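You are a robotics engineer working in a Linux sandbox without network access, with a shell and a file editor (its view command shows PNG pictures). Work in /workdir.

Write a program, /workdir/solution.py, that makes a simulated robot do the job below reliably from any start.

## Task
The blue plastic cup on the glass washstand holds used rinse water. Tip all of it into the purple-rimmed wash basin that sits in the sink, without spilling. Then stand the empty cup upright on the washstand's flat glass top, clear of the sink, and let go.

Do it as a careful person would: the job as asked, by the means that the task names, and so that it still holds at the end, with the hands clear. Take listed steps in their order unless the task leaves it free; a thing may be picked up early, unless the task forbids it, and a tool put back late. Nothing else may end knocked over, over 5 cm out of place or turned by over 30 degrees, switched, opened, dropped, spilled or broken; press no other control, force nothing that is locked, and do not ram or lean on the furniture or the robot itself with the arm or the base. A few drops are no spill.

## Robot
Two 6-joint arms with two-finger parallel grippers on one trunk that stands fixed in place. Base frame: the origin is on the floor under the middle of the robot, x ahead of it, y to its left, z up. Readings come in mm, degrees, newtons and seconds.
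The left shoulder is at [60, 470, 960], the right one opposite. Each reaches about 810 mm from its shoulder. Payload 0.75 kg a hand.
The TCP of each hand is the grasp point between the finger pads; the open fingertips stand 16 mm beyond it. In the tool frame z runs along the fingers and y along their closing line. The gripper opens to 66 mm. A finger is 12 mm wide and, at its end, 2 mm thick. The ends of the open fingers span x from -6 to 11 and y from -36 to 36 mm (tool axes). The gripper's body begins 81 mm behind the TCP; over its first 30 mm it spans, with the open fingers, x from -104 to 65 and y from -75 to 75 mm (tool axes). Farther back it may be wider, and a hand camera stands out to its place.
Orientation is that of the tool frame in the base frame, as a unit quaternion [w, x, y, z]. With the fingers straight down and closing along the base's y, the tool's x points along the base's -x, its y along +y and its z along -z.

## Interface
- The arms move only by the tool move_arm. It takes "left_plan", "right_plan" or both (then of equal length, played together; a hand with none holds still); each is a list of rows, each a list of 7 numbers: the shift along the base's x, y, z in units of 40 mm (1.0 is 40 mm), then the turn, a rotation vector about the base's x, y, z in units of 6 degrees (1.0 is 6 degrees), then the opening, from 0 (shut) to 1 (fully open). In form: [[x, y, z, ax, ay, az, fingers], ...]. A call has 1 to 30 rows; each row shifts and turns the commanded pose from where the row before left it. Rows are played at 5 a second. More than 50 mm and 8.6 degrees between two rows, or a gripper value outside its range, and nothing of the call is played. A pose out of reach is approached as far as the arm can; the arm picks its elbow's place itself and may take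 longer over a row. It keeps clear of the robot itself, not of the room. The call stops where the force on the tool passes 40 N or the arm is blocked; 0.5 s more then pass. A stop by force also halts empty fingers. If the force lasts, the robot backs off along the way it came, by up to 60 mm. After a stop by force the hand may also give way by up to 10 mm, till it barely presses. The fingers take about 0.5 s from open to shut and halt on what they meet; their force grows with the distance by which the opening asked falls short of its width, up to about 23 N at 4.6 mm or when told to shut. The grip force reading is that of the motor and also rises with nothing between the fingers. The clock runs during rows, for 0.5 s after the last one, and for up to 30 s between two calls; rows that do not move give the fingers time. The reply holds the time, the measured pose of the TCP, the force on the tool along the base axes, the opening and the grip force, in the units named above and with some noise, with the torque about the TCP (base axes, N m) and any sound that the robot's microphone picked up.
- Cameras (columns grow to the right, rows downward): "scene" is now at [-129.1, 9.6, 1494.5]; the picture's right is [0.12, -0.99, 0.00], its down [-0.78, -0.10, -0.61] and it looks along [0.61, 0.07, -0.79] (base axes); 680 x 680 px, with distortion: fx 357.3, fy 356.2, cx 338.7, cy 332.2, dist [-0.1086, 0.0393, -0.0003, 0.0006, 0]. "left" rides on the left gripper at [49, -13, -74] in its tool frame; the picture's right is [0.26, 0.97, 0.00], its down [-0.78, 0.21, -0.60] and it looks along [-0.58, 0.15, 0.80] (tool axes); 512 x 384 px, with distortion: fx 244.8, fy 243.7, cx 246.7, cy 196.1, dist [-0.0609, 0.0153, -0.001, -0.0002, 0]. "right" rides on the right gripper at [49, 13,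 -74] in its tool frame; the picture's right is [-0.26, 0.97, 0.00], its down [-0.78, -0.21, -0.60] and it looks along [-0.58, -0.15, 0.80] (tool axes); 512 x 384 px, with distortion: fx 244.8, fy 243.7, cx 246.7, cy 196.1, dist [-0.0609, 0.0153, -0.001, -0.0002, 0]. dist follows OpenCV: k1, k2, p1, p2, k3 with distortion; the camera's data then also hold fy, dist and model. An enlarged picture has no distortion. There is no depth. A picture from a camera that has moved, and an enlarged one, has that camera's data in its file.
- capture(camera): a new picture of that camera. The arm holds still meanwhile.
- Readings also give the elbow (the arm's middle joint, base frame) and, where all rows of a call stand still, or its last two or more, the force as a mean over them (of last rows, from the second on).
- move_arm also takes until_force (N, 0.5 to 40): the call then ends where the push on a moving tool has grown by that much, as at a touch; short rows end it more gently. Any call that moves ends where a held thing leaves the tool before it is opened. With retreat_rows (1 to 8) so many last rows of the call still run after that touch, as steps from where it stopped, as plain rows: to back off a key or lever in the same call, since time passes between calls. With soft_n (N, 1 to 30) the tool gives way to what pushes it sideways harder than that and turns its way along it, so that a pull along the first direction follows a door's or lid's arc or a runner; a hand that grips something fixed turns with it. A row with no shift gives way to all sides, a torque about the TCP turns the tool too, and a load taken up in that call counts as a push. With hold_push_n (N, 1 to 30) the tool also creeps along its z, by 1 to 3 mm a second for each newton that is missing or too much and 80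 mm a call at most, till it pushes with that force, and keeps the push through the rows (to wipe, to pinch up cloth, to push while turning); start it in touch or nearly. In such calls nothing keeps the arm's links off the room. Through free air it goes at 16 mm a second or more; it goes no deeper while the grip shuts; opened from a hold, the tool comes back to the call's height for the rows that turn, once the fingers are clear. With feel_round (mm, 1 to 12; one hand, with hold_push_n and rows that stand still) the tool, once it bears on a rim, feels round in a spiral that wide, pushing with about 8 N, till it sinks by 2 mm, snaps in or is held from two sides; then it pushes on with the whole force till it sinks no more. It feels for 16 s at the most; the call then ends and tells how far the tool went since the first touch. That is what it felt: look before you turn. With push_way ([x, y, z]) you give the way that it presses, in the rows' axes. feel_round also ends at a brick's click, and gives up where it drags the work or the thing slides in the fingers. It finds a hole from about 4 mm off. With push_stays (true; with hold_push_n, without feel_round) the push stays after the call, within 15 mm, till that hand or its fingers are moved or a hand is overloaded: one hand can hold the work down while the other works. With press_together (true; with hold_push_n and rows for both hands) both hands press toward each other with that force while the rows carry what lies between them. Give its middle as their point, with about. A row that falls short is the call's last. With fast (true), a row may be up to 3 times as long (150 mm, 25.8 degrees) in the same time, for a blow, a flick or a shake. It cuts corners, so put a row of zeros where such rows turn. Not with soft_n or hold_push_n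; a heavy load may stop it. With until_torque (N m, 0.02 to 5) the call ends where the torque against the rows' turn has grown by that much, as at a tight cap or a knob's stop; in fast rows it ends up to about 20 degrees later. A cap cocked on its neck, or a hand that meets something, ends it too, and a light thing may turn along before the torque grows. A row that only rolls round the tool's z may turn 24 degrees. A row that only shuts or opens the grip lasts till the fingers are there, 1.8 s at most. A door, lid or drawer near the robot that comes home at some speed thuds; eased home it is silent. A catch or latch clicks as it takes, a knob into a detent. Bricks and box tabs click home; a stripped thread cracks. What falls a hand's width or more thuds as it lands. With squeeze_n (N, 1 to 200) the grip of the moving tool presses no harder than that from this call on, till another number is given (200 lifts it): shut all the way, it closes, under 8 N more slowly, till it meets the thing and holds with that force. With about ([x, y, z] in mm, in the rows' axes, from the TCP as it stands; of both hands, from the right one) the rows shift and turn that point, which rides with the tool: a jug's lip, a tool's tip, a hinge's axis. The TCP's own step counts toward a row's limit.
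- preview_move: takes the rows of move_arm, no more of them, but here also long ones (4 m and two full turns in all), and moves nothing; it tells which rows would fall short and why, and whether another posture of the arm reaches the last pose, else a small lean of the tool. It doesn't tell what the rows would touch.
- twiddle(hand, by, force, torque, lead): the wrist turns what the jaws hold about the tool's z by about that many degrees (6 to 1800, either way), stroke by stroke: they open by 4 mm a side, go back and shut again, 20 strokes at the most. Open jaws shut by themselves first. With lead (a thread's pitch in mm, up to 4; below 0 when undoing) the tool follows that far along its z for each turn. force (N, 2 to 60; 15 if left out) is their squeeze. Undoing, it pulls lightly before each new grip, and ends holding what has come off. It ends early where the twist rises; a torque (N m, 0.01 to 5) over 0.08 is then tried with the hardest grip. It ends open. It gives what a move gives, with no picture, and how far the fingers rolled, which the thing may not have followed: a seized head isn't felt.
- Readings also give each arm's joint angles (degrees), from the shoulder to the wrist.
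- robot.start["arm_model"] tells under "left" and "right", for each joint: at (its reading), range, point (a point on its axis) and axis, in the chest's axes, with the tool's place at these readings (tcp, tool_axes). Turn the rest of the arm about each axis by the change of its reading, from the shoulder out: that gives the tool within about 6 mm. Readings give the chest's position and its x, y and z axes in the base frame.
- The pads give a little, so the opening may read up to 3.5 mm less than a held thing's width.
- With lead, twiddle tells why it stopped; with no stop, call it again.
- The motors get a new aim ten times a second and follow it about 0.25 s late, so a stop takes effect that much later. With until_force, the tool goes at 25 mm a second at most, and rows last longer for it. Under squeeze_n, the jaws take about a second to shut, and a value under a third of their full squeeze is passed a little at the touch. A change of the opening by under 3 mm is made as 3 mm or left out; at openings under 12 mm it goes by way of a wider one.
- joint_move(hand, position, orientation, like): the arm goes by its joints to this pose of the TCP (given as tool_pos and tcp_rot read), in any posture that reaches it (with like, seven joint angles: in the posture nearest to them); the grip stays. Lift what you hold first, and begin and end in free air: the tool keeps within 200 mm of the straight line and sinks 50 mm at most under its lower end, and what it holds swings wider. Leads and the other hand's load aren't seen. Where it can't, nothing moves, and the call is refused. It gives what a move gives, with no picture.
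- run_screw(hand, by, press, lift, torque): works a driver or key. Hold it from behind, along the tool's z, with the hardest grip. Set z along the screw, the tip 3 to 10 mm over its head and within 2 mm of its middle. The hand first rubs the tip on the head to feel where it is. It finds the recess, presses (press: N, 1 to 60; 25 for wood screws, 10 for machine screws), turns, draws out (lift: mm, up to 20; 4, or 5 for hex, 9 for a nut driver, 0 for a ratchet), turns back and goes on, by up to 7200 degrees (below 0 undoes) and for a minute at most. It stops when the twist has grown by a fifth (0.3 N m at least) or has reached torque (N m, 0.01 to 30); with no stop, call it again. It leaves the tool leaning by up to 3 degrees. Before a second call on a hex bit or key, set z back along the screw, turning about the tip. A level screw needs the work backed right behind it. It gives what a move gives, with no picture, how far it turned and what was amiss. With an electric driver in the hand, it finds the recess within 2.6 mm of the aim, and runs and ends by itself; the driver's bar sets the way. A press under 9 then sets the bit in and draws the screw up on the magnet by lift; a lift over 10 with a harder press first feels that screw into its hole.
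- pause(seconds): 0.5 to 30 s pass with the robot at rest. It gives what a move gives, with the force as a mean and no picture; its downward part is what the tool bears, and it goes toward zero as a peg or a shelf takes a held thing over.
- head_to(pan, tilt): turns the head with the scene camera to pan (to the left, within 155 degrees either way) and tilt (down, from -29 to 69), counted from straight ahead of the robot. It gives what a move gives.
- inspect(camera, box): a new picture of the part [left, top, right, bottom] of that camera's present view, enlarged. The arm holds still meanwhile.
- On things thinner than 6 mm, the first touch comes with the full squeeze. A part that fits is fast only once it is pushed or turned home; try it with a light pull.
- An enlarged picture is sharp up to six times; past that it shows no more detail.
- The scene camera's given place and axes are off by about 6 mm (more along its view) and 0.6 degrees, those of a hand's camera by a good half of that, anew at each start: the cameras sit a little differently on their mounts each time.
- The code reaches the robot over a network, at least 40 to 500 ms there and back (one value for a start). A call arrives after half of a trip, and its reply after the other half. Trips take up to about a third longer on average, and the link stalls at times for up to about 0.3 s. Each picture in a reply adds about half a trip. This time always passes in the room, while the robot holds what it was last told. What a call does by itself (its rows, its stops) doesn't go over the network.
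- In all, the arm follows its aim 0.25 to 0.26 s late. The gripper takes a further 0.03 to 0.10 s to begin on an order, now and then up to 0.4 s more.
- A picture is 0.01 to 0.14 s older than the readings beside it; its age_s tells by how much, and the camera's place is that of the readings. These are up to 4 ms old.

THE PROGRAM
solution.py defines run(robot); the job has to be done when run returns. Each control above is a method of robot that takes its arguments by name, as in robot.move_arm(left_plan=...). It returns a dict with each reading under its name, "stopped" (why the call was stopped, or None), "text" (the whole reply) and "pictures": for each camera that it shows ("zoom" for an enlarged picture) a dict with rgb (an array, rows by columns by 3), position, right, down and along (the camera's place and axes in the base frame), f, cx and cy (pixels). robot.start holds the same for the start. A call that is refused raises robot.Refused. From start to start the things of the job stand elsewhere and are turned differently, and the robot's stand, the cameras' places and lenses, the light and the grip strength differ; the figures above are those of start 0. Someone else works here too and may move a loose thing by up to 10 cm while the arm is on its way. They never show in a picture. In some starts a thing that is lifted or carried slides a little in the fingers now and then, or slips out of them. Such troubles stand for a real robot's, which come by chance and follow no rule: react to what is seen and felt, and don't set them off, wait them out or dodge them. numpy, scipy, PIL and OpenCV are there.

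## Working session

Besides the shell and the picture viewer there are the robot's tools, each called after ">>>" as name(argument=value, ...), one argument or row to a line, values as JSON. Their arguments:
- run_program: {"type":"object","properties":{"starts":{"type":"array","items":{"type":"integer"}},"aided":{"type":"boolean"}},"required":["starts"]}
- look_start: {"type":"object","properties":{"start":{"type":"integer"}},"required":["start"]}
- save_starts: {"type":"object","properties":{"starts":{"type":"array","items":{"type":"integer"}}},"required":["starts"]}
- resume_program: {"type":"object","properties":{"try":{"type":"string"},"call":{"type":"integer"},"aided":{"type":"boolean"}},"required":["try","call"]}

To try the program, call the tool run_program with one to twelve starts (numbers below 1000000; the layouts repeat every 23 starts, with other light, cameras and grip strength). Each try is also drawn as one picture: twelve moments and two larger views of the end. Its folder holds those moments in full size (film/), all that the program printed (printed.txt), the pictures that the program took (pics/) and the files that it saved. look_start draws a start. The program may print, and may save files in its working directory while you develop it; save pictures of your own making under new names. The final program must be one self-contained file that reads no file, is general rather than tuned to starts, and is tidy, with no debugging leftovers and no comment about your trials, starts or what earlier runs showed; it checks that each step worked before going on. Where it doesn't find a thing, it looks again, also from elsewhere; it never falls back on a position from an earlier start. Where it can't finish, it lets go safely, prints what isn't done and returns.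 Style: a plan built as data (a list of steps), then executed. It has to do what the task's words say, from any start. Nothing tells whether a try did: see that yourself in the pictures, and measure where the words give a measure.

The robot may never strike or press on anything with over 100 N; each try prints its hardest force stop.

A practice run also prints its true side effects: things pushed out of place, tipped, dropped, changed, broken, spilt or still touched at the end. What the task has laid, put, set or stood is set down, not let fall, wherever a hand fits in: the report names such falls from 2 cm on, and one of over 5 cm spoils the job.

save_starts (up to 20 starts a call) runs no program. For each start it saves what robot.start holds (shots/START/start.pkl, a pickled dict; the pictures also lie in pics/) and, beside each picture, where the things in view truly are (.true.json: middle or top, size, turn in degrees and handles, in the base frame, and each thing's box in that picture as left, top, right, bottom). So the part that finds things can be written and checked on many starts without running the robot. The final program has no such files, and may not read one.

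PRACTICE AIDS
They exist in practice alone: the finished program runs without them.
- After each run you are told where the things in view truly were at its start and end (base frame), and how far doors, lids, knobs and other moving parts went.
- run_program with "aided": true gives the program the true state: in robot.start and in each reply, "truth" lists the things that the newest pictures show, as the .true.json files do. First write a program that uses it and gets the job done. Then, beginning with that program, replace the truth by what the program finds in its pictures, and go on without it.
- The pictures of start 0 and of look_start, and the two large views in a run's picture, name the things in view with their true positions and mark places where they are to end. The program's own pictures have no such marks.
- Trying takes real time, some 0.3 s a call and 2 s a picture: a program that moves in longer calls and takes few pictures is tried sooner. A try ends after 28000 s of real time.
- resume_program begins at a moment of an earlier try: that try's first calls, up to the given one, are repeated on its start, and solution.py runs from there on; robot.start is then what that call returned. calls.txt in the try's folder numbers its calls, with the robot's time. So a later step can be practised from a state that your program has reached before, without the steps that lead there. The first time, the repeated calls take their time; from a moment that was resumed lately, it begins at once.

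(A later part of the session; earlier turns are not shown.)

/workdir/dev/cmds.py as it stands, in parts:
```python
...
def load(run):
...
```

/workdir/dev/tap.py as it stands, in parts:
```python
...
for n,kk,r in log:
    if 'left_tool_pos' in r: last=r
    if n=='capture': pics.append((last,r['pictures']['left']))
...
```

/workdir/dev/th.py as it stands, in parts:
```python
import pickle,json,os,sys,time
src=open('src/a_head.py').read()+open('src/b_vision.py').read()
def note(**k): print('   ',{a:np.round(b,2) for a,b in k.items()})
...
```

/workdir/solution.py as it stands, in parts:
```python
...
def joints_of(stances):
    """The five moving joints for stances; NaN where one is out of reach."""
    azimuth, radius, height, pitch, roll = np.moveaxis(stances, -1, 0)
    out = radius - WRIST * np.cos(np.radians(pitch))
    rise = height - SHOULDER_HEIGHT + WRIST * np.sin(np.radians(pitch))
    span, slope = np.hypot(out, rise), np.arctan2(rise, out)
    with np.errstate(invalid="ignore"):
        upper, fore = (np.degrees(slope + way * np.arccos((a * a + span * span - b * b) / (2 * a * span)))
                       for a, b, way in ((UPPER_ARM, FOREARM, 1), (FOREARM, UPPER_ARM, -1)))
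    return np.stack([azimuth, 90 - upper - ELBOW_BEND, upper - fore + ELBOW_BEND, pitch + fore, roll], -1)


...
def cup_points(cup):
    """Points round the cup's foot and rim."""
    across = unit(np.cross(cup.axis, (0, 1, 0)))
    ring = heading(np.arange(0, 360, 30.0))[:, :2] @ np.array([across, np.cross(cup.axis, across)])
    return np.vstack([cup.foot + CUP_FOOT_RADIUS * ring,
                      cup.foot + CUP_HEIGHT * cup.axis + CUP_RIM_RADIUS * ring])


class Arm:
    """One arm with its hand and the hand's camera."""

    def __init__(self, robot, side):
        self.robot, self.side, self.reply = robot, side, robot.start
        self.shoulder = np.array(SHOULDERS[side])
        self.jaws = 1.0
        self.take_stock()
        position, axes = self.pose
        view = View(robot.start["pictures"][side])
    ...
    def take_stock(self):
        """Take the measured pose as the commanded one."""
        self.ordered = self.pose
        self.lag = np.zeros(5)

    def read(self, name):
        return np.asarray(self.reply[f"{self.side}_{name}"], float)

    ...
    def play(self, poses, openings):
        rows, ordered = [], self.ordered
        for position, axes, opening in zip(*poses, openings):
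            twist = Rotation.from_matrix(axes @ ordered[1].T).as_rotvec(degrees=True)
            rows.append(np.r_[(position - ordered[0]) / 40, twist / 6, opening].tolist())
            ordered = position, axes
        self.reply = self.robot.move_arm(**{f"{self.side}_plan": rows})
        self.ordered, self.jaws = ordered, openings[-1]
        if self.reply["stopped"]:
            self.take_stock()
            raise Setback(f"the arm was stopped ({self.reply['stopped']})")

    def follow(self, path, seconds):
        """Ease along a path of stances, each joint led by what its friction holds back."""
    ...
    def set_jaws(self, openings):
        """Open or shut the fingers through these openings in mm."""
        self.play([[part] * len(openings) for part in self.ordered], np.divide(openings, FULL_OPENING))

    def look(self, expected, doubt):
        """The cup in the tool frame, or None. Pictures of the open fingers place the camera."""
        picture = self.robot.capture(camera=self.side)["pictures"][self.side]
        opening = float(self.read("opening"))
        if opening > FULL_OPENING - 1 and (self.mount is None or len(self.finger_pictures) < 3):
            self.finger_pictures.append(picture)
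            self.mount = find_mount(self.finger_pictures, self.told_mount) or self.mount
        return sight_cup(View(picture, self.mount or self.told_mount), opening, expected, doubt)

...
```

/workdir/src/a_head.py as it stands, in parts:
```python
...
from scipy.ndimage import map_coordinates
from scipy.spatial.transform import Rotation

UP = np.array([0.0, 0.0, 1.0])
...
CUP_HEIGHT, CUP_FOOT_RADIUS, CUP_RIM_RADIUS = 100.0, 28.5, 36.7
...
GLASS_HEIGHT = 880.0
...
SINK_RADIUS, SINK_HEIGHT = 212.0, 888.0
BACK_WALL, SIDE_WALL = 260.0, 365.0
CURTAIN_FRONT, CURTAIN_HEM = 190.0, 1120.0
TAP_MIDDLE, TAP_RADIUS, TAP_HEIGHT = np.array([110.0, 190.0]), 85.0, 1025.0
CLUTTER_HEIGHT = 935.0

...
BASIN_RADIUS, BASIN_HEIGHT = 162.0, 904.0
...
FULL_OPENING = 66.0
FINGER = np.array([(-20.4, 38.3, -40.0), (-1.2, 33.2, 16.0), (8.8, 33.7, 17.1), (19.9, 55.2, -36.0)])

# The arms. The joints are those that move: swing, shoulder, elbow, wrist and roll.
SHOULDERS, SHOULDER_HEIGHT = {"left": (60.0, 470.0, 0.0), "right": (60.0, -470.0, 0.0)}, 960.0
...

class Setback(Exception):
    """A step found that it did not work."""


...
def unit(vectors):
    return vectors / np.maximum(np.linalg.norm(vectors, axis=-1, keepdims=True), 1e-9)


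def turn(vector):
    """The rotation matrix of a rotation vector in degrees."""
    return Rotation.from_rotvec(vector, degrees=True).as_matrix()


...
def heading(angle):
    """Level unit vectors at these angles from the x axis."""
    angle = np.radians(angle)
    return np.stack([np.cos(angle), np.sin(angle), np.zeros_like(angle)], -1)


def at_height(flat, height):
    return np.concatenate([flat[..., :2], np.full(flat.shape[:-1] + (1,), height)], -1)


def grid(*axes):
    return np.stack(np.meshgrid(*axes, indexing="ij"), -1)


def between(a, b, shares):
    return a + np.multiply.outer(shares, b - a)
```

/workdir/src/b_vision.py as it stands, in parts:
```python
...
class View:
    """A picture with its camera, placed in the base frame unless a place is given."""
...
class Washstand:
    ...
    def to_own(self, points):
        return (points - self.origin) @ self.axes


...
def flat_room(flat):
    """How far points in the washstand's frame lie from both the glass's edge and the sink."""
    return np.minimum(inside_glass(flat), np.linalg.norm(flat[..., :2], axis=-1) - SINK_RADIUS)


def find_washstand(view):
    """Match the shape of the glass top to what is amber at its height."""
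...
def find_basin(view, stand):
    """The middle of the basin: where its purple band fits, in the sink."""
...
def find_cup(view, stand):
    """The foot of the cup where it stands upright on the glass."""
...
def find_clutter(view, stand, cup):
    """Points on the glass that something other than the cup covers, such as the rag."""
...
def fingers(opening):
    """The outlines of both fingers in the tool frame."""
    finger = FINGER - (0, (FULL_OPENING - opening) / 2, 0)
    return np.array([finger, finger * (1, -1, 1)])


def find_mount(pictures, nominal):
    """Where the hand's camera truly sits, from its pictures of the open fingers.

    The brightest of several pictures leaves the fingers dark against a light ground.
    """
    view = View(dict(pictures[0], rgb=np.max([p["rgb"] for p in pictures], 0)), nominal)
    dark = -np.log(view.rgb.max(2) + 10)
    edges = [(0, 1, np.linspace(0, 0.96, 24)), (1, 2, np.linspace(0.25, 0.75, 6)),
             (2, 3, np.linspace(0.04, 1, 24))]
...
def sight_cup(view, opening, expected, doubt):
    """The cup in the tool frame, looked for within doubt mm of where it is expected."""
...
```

View /workdir/out/a.png

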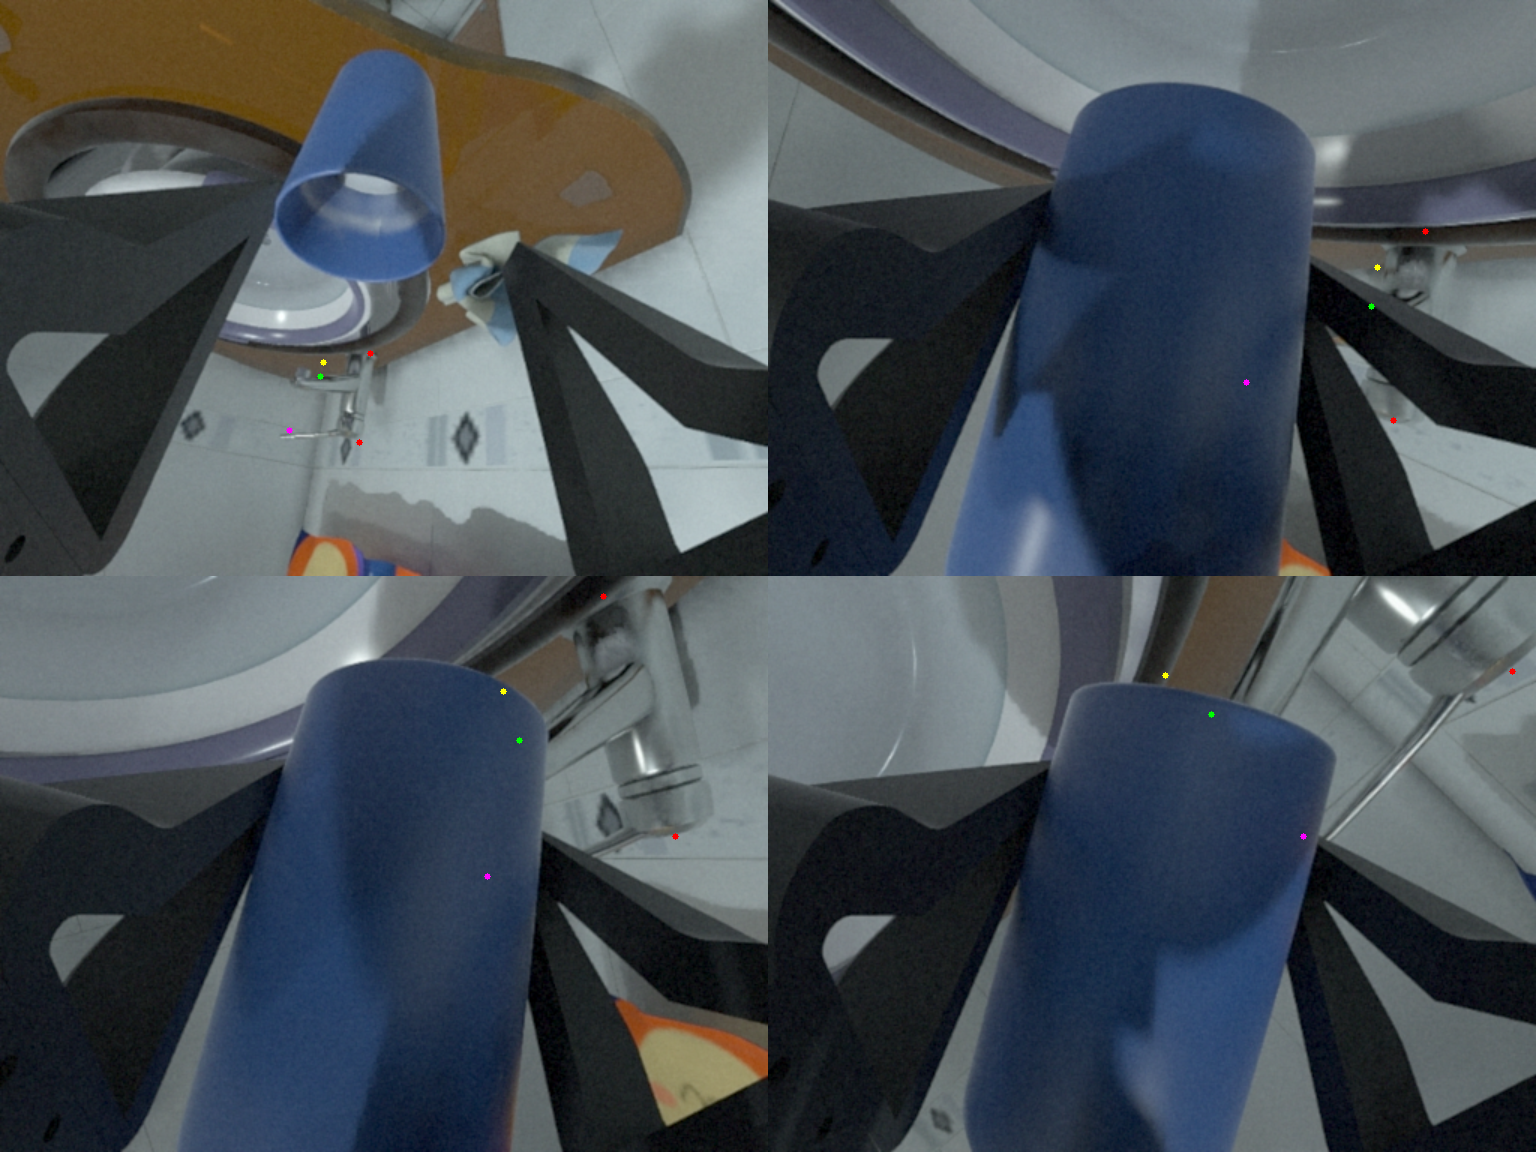

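```bash
cd /workdir; python3 - <<'EOF'
s=open('src/a_head.py').read()
a=s.index("TAP_MIDDLE"); b=s.index("CLUTTER_HEIGHT")
s=s[:a]+"TAP_POSTS = ((102.0, 205.0, 105.0, 1025.0), (66.0, 128.0, 42.0, 970.0))  # x, y, radius, top\n"+s[b:]
a=s.index("# The arms. The joints"); b=s.index("class Setback")
s=s[:a]+'''HAND_BOXES = (((-28, 28), (-75, 75), (-125, -81)), ((35, 63), (-26, 26), (-95, -70)),
              ((-104, -50), (-28, 28), (-135, -81)), ((-45, 45), (-45, 45), (-230, -140)))

# The arms. Their six joints are counted from the shoulder out.
SHOULDERS = {"left": (60.0, 470.0, 960.0), "right": (60.0, -470.0, 960.0)}
UPPER_ARM, FOREARM, WRIST, ELBOW_BEND, FOREARM_RADIUS = 305.9, 300.0, 199.7, 11.25, 50.0
JOINT_LOW, JOINT_HIGH = np.array([-170, -101, 25, -168, 9, -168]), np.array([170, 67, 174, 168, 123, 168])
JOINT_PLAY = np.array([0.1, 0.4, 0.3, 0.15, 0.3, 0.12])
FREE_SPEED, CARRY_SPEED, POUR_SPEED, CLOSE_SPEED = 110.0, 70.0, 50.0, 30.0

# The way the job is done. A bend is how far the hand points aside from the arm's upright plane;
# it keeps the wrist from standing straight, where the arm cannot follow.
GRIP_HEIGHT, GRIP_PITCH, GRIP_BENDS, POUR_BEND = 29.0, 38.0, (22, 35, 50), 25.0
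LOOK_BACK, LOOK_HEIGHT, LOOK_PITCH = 55.0, 150.0, 65.0
APPROACH = (70.0, 44.0, 27.0, 13.0, 0.0)
CARRY_HEIGHT, POUR_GAP, POUR_LEAD = 95.0, 28.0, 40.0
POUR_ROLLS = (0, 30, 55, 80, 110, 150)

Cup = namedtuple("Cup", "foot axis")
Pose = namedtuple("Pose", "position axes")


'''+s[b:]
s=s.replace("-36.0)])\n\nHAND_BOXES","-36.0)])\nHAND_BOXES")
open('src/a_head.py','w').write(s)
EOF
cat > src/c_arm.py <<'EOF'


# --------------------------------------------------------------------------------------- arm

LEVEL_TOOL = turn((0, 90, 0))


def euler(order, *angles):
    return Rotation.from_euler(order, np.stack(np.broadcast_arrays(*angles), -1), degrees=True).as_matrix()


def tool_axes(yaw, pitch, roll):
    """The tool's axes; pitch is counted down from level, and roll is about the fingers."""
    return euler("ZYX", yaw, pitch, roll) @ LEVEL_TOOL


def level_angles(up):
    """The pitch and roll at which a direction given in the tool frame points straight up."""
    return np.degrees([np.arcsin(-up[2]), np.arctan2(up[1], -up[0])])


def twist_between(a, b):
    return Rotation.from_matrix(b @ a.T).as_rotvec(degrees=True)


def line(a, b, shares):
    """Poses on the straight way from one pose to another."""
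    return Pose(between(a.position, b.position, shares),
                turn(np.multiply.outer(shares, twist_between(a.axes, b.axes))) @ a.axes)


def raised(pose, height):
    return Pose(pose.position + height * UP, pose.axes)


def drawn_back(pose, distance):
    return Pose(pose.position - distance * pose.axes[:, 2], pose.axes)


def hand_points():
    """Points on the fingers and on the boxes that enclose the rest of the hand, in the tool frame."""
    boxes = [grid(*(np.linspace(*span, 3) for span in box)).reshape(-1, 3) for box in HAND_BOXES]
    pair = fingers(FULL_OPENING)
    return np.vstack([*pair, *((pair + np.roll(pair, 1, 1)) / 2), *boxes])


def cup_points(cup):
    """Points round the cup's foot and rim."""
    across = unit(np.cross(cup.axis, (0, 1, 0)))
    ring = heading(np.arange(0, 360, 30.0))[:, :2] @ np.array([across, np.cross(cup.axis, across)])
    return np.vstack([cup.foot + CUP_FOOT_RADIUS * ring,
                      cup.foot + CUP_HEIGHT * cup.axis + CUP_RIM_RADIUS * ring])


class Arm:
    """One arm with its hand and the hand's camera."""

    def __init__(self, robot, side):
        self.robot, self.side, self.reply = robot, side, robot.start
        self.shoulder = np.array(SHOULDERS[side])
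        self.jaws = FULL_OPENING
        self.take_stock()
        self.home = self.pose
        view = View(robot.start["pictures"][side])
        self.told_mount = (view.position - self.home.position) @ self.home.axes, self.home.axes.T @ view.axes
        self.mount = None
        self.finger_pictures = [view.picture]

    def take_stock(self):
        """Take the measured pose as the commanded one."""
        self.ordered = self.pose
        self.bias = Pose(np.zeros(3), np.eye(3))

    def read(self, name):
        return np.asarray(self.reply[f"{self.side}_{name}"], float)

    @property
    def pose(self):
        return Pose(self.read("tool_pos"), Rotation.from_quat(np.roll(self.read("tcp_rot"), -1)).as_matrix())

    def to_tool(self, cup):
        position, axes = self.pose
        return Cup((cup.foot - position) @ axes, cup.axis @ axes)

    def to_base(self, cup):
        position, axes = self.pose
        return Cup(position + axes @ cup.foot, axes @ cup.axis)

    def joints(self, poses):
        """The joint angles for poses. One that is too far off gets a stretched arm."""
        x, y, rise = np.moveaxis(poses.position - WRIST * poses.axes[..., 2] - self.shoulder, -1, 0)
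        swing, slope = np.degrees(np.arctan2(y, x)), np.arctan2(rise, np.hypot(x, y))
        span = np.sqrt(x * x + y * y + rise * rise)
        upper, fore = (np.degrees(slope + way * np.arccos(np.clip((a * a + span * span - b * b)
                                                                  / (2 * a * span), -1, 1)))
                       for a, b, way in ((UPPER_ARM, FOREARM, 1), (FOREARM, UPPER_ARM, -1)))
        rest = euler("ZY", swing, -fore).swapaxes(-1, -2) @ poses.axes @ LEVEL_TOOL.T
        return np.concatenate([np.stack([swing, 90 - upper - ELBOW_BEND, upper - fore + ELBOW_BEND], -1),
                               Rotation.from_matrix(rest).as_euler("XYX", degrees=True)], -1)

    def links(self, joints):
        """The elbow, the wrist and the tool's pose for joint angles."""
        swing, lift, fold, *wrist_angles = np.moveaxis(joints, -1, 0)
        elbow = self.shoulder + UPPER_ARM * euler("ZY", swing, lift + ELBOW_BEND - 90)[..., 0]
        forearm = euler("ZY", swing, lift + fold - 90)
        wrist = elbow + FOREARM * forearm[..., 0]
        axes = forearm @ euler("XYX", *wrist_angles) @ LEVEL_TOOL
        return elbow, wrist, Pose(wrist + WRIST * axes[..., 2], axes)

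    def pose_for(self, target, carried, bend, pitch, roll):
        """The pose that brings a point given in the tool frame to the target."""
        aside = (tool_axes(bend, pitch, roll) @ (carried + (0, 0, WRIST)))[1]
        x, y, _ = target - self.shoulder
        swing = np.degrees(np.arctan2(y, x) - np.arcsin(np.clip(aside / np.hypot(x, y), -1, 1)))
        axes = tool_axes(swing + bend, pitch, roll)
        return Pose(target - axes @ carried, axes)

    def play(self, poses, openings):
        rows, ordered = [], self.ordered
        for pose, opening in zip(poses, openings):
            rows.append(np.r_[(pose.position - ordered.position) / 40,
                              twist_between(ordered.axes, pose.axes) / 6, opening / FULL_OPENING].tolist())
            ordered = pose
        self.reply = self.robot.move_arm(**{f"{self.side}_plan": rows})
        self.ordered, self.jaws = ordered, openings[-1]
        if self.reply["stopped"] or "out of reach" in self.reply["text"]:
            self.take_stock()
            raise Setback(f"the arm did not get there ({self.reply['stopped'] or 'out of reach'})")

    def glide(self, goal, seconds):
        """Ease to a pose, each joint led by what its friction holds back."""
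        time = np.linspace(0, 1, int(np.ceil(5 * seconds)) + 1)
        shares = time * time * (3 - 2 * time)
        joints = self.joints(line(self.pose, goal, shares))
        lead = JOINT_PLAY * np.clip(np.diff(joints, axis=0) / np.diff(shares)[:, None] / 0.15, -1, 1)
        aims = self.links(joints[1:] + lead)[2]
        aims = list(map(Pose, aims.position + self.bias.position, aims.axes @ self.bias.axes))
        self.play(aims + aims[-1:], [self.jaws] * (len(aims) + 1))
        led = self.links(self.joints(self.pose) + lead[-1])[2]
        self.bias = Pose(self.ordered.position - led.position, led.axes.T @ self.ordered.axes)

    def go(self, goal, speed):
        """Go straight to a pose at about this many mm a second; turning counts as going too."""
        start = self.pose
        steps = np.diff(self.joints(line(start, goal, np.linspace(0, 1, 21))), axis=0)
        seconds = max(np.linalg.norm(goal.position - start.position),
                      5.5 * np.linalg.norm(twist_between(start.axes, goal.axes)),
                      1.2 * np.abs(steps).max() * len(steps)) / speed
        parts = int(seconds // 5) + 1
        for part in range(1, parts + 1):
            self.glide(line(start, goal, part / parts), 0.5 + seconds / parts)

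    def settle(self, goal, speed, within):
        """Go to a pose, and correct until the readings are within so many mm of it."""
        for _ in range(3):
            self.go(goal, speed)
            if np.linalg.norm(goal.position - self.pose.position) < within:
                break

    def swing(self, aside):
        """Shift the fingers along their closing line by the first joint, which has the least play."""
        position, axes = self.pose
        angle = np.degrees(aside / (np.cross(UP, position - self.shoulder) @ axes[:, 1]))
        about = turn(angle * UP)
        self.go(Pose(self.shoulder + about @ (position - self.shoulder), about @ axes), CLOSE_SPEED)

    def set_jaws(self, openings):
        """Open or shut the fingers through these openings in mm."""
        self.play([self.ordered] * len(openings), openings)

    def look(self, expected, doubt):
        """The cup in the tool frame, or None. Pictures of the open fingers place the camera."""
        picture = self.robot.capture(camera=self.side)["pictures"][self.side]
        opening = float(self.read("opening"))
        if opening > FULL_OPENING - 1 and (self.mount is None or len(self.finger_pictures) < 3):
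            self.finger_pictures.append(picture)
            self.mount = find_mount(self.finger_pictures, self.told_mount) or self.mount
        return sight_cup(View(picture, self.mount or self.told_mount), opening, expected, doubt)
EOF
cat > src/d_routes.py <<'EOF'


# ------------------------------------------------------------------------------------ routes

class Room:
    """The washstand with what stands on and around it."""

    def __init__(self, stand, basin, clutter):
        self.stand, self.basin = stand, basin
        self.clutter = cKDTree(np.vstack([stand.to_own(clutter)[:, :2], TAP_POSTS[0][:2]]))

    def clearance(self, points):
        """How far points keep off everything. Heights are well known, so they count double."""
        own = self.stand.to_own(points)
        flat, (x, y, z) = own[..., :2], np.moveaxis(own, -1, 0)
        posts = [*TAP_POSTS, (0, 0, SINK_RADIUS, SINK_HEIGHT),
                 (*self.stand.to_own(self.basin)[:2], BASIN_RADIUS, BASIN_HEIGHT)]
        solids = [(np.hypot(x - px, y - py) - radius, top) for px, py, radius, top in posts]
        solids += [(self.clutter.query(flat)[0], CLUTTER_HEIGHT), (-np.inf, GLASS_HEIGHT)]
        return np.min([*(np.maximum(beside, 2 * (z - top)) for beside, top in solids),
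                       BACK_WALL - y, SIDE_WALL - x, np.maximum(CURTAIN_FRONT - y, CURTAIN_HEM - z)], 0)

    def spots(self):
        """Places on the glass with room for the cup's foot, the roomiest first."""
        spots = grid(np.arange(-350, 370, 8.0), np.arange(-250, 260, 8.0)).reshape(-1, 2)
        room = np.minimum(flat_room(spots), self.clutter.query(spots)[0] + 5) - CUP_FOOT_RADIUS
        order = [i for i in np.argsort(-room) if room[i] > 6]
        return zip(self.stand.to_base(spots[order]), room[order])


def route_clearance(arm, room, idle, route, held=None):
    """The least clearance of hand, forearm and held cup along a route; -inf if it can't be followed."""
    legs = [line(a, b, np.linspace(0, 1, 9)) for a, b in zip(route, route[1:])]
    poses = Pose(*map(np.concatenate, zip(*legs)))
    joints = arm.joints(poses)
    if (joints < JOINT_LOW).any() or (joints > JOINT_HIGH).any() or np.abs(np.diff(joints, axis=0)).max() > 70:
        return -np.inf
    shape = hand_points() if held is None else np.vstack([hand_points(), cup_points(held)])
    hand = poses.position[:, None] + shape @ poses.axes.swapaxes(1, 2)
    forearm = between(*arm.links(joints)[:2], np.linspace(0, 1, 5))

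    def clearance(points):
        apart = points - idle.pose.position
        return np.minimum(room.clearance(points),
                          np.maximum(np.hypot(apart[..., 0], apart[..., 1]) - 110, -30 - apart[..., 2])).min()

    return min(clearance(hand), clearance(forearm) - FOREARM_RADIUS)


def upright_pose(arm, foot, held, bend, lean=UP):
    """The pose that has the held cup's foot at a place and its axis along lean."""
    pose = arm.pose_for(foot, held.foot, bend, *level_angles(held.axis))
    axes = turn(np.degrees(np.cross(UP, lean))) @ pose.axes
    return Pose(foot - axes @ held.foot, axes)


def gripped_cup():
    """Where the cup is to sit in the tool frame."""
    axis = UP @ tool_axes(0, GRIP_PITCH, 0)
    return Cup(-GRIP_HEIGHT * axis, axis)


def look_pose(grip):
    """The pose above a grip from which the hand's camera sees the whole cup."""
    yaw = np.degrees(np.arctan2(grip.axes[1, 2], grip.axes[0, 2]))
    return Pose(at_height(grip.position - LOOK_BACK * heading(yaw), GLASS_HEIGHT + LOOK_HEIGHT),
                tool_axes(yaw, LOOK_PITCH, 0))


def pour_pose(arm, basin, held, way, roll, extra):
    """The pose that has the cup rolled over so far, just high enough, aimed at the basin's middle."""
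    pitch, level = level_angles(held.axis)
    pitch += (np.clip(58 - pitch, 0, 25) - pitch) * roll / POUR_ROLLS[-1]
    aim = held.foot + (CUP_HEIGHT + POUR_LEAD) * held.axis
    position, axes = arm.pose_for(basin, aim, way * POUR_BEND, pitch, level + way * roll)
    lowest = (np.vstack([hand_points(), cup_points(held)]) @ axes[2]).min()
    return Pose(at_height(position, BASIN_HEIGHT + POUR_GAP + extra - lowest), axes)
EOF
sed -i 's/^from scipy.spatial.transform import Rotation/from scipy.spatial import cKDTree\nfrom scipy.spatial.transform import Rotation/' src/a_head.py
cat > dev/tp.py <<'EOF'
import pickle,os,time,sys
src=''.join(open('/workdir/src/'+f).read() for f in ('a_head.py','b_vision.py','c_arm.py','d_routes.py'))
def note(**k): pass
exec(src)
np.set_printoptions(precision=0,suppress=True,linewidth=220)
for i in range(23):
    class R: start=pickle.load(open(f'shots/{i}/start.pkl','rb'))
    v=View(R.start['pictures']['scene']); st=find_washstand(v); cu=find_cup(v,st); room=Room(st,find_basin(v,st),find_clutter(v,st,cu))
    arms=[Arm(R,s) for s in ('left','right')]; held=gripped_cup(); t0=time.time()
    print(i,st.to_own(cu)[:2],end=' ')
    for arm,idle in (arms,arms[::-1]):
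        for way in (-1,1):
            o=[]
            for bend in GRIP_BENDS:
                g=upright_pose(arm,cu,held,way*bend); lk=look_pose(g)
                p0=pour_pose(arm,room.basin,held,way,0,0)
                o.append(np.array([route_clearance(arm,room,idle,[arm.pose,lk]),route_clearance(arm,room,idle,[lk,drawn_back(g,70),g]),
                  route_clearance(arm,room,idle,[raised(g,CARRY_HEIGHT),Pose(at_height(p0.position,g.position[2]+CARRY_HEIGHT),p0.axes),p0],held)]))
            pr=[route_clearance(arm,room,idle,[pour_pose(arm,room.basin,held,way,r,e) for r in POUR_ROLLS],held) for e in (0,45)]
            if np.isfinite(pr).any() and np.isfinite([a[1] for a in o]).any(): print('|',arm.side[0],way,*o,np.array(pr),end=' ')
    sp=list(room.spots()); print('spot',st.to_own(sp[0][0])[:2],round(sp[0][1]),round(time.time()-t0,1))
EOF
python3 dev/tp.py
```

```text
0 [-284.  105.] | l -1 [28. 23. 31.] [18. 18. 20.] [ 5.  4. 17.] [54. 69.] | l 1 [59. 23. 48.] [61. 23. 49.] [64. 23. 48.] [-20. -15.] spot [258. 166.] 66 0.1
1 [-272.   28.] | l -1 [44. 23. 56.] [44. 23. 56.] [44. 23. 56.] [54. 69.] | l 1 [44. 23. 56.] [44. 23. 56.] [44. 23. 56.] [-20. -14.] spot [258. 166.] 66 0.1
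2 [-261.   85.] | l -1 [43. 23. 43.] [33. 23. 33.] [13. 12. 20.] [54. 66.] | l 1 [80. 23. 56.] [82. 23. 56.] [85. 23. 56.] [-20. -17.] spot [258. 166.] 66 0.1
3 [-273.  125.] | l -1 [ 8.  8. 17.] [-1. -1. 17.] [-15. -15.   8.] [54. 66.] | l 1 [40. 23. 43.] [42. 23. 45.] [45. 23. 45.] [-20. -17.] spot [258. 166.] 66 0.1
4 [-262.   51.] | l -1 [77. 23. 56.] [68. 23. 56.] [50. 23. 54.] [54. 71.] | l 1 [86. 23. 56.] [86. 23. 56.] [86. 21. 56.] [-20. -12.] spot [258. 166.] 66 0.1
5 [-256.   22.] | l -1 [91. 23. 56.] [89. 23. 56.] [67. 23. 56.] [54. 68.] | l 1 [91. 18. 56.] [91. 16. 56.] [91. 13. 56.] [-15. -12.] spot [258. 166.] 66 0.1
6 [-268.   97.] | l -1 [34. 23. 35.] [24. 23. 26.] [ 8.  8. 17.] [54. 67.] | l 1 [64. 23. 56.] [64. 23. 56.] [64. 23. 56.] [-20. -15.] spot [258. 166.] 66 0.1
7 [-272.   66.] | r -1 [106.  23.  56.] [110.  23.  56.] [115.  23.  56.] [-21. -14.] | r 1 [85.  8. 56.] [70. 10. 56.] [54.  8. 53.] [54. 67.] spot [258. 166.] 66 0.1
8 [-258.   66.] | l -1 [39. 23. 56.] [39. 23. 50.] [31. 23. 38.] [54. 65.] | l 1 [39. 23. 56.] [39. 22. 56.] [39. 20. 56.] [-20. -18.] spot [258. 166.] 66 0.1
9 [-265.   47.] | l -1 [76. 23. 56.] [67. 23. 56.] [47. 23. 53.] [54. 68.] | l 1 [104.  23.  56.] [104.  23.  56.] [104.  23.  56.] [-20. -15.] spot [258. 166.] 66 0.1
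10 [-229.  102.] | l -1 [23. 15. 26.] [13. 13. 17.] [-10. -10.   9.] [54. 68.] | l 1 [63.  7. 52.] [65.  7. 53.] [68.  7. 52.] [-20. -16.] spot [258. 166.] 66 0.1
11 [-247.   58.] | l -1 [66. 22. 56.] [57. 23. 56.] [36. 23. 42.] [54. 70.] | l 1 [99. 14. 56.] [99. 11. 56.] [99.  9. 56.] [-20. -13.] spot [258. 166.] 66 0.1
12 [-237.   23.] | l -1 [98. 14. 56.] [86. 16. 56.] [63. 16. 56.] [54. 69.] | l 1 [107.   7.  56.] [107.   7.  56.] [107.   7.  56.] [-18. -12.] spot [258. 166.] 66 0.1
13 [-259.  110.] | l -1 [-15.  15.  17.] [-15.   4.  17.] [-15. -14.   1.] [54. 67.] | l 1 [-15.  23.  45.] [-15.  23.  45.] [-15.  23.  45.] [-20. -17.] spot [258. 166.] 66 0.1
14 [-258.   35.] | l -1 [69. 23. 56.] [61. 23. 56.] [42. 23. 46.] [54. 67.] | l 1 [69. 22. 56.] [69. 19. 56.] [69. 16. 56.] [-22. -16.] spot [258. 166.] 66 0.1
15 [-254.   46.] | l -1 [70. 23. 56.] [59. 23. 56.] [39. 23. 47.] [54. 67.] | l 1 [70. 18. 56.] [70. 16. 56.] [70. 15. 56.] [-21. -16.] spot [258. 166.] 66 0.1
16 [-243.   55.] | l -1 [64. 20. 56.] [52. 23. 54.] [32. 23. 40.] [54. 67.] | l 1 [90. 11. 56.] [90.  8. 56.] [90.  7. 56.] [-23. -16.] spot [258. 166.] 66 0.1
17 [-266.   14.] | l -1 [90. 23. 56.] [74. 23. 56.] [56. 23. 56.] [54. 67.] | l 1 [90. 23. 56.] [90. 23. 56.] [90. 23. 56.] [-24. -16.] spot [258. 166.] 66 0.1
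18 [-252.   60.] | l -1 [66. 23. 56.] [57. 23. 56.] [37. 23. 42.] [54. 71.] | l 1 [100.  16.  56.] [104.  16.  56.] [105.  14.  56.] [-20. -13.] spot [258. 166.] 66 0.2
19 [-260.   53.] | l -1 [-17.  23.  56.] [-17.  23.  56.] [-17.  23.  43.] [54. 69.] | l 1 [-17.  23.  56.] [-17.  22.  56.] [-17.  20.  56.] [-20. -14.] spot [258. 166.] 66 0.2
20 [-290.  110.] | l -1 [21. 21. 25.] [12. 12. 17.] [-3. -3. 17.] [54. 66.] | l 1 [51. 23. 45.] [51. 23. 45.] [51. 23. 45.] [-20. -18.] spot [258. 166.] 66 0.2
21 [-246.   64.] | l -1 [29. 22. 56.] [29. 23. 48.] [26. 23. 36.] [54. 69.] | l 1 [29. 14. 56.] [29. 11. 56.] [29.  9. 56.] [-20. -14.] spot [258. 166.] 66 0.1
22 [-263.  114.] | l -1 [13. 13. 17.] [ 3.  3. 17.] [-15. -15.   2.] [54. 69.] | l 1 [50. 23. 44.] [53. 23. 45.] [56. 23. 45.] [-20. -14.] spot [258. 166.] 66 0.1
```

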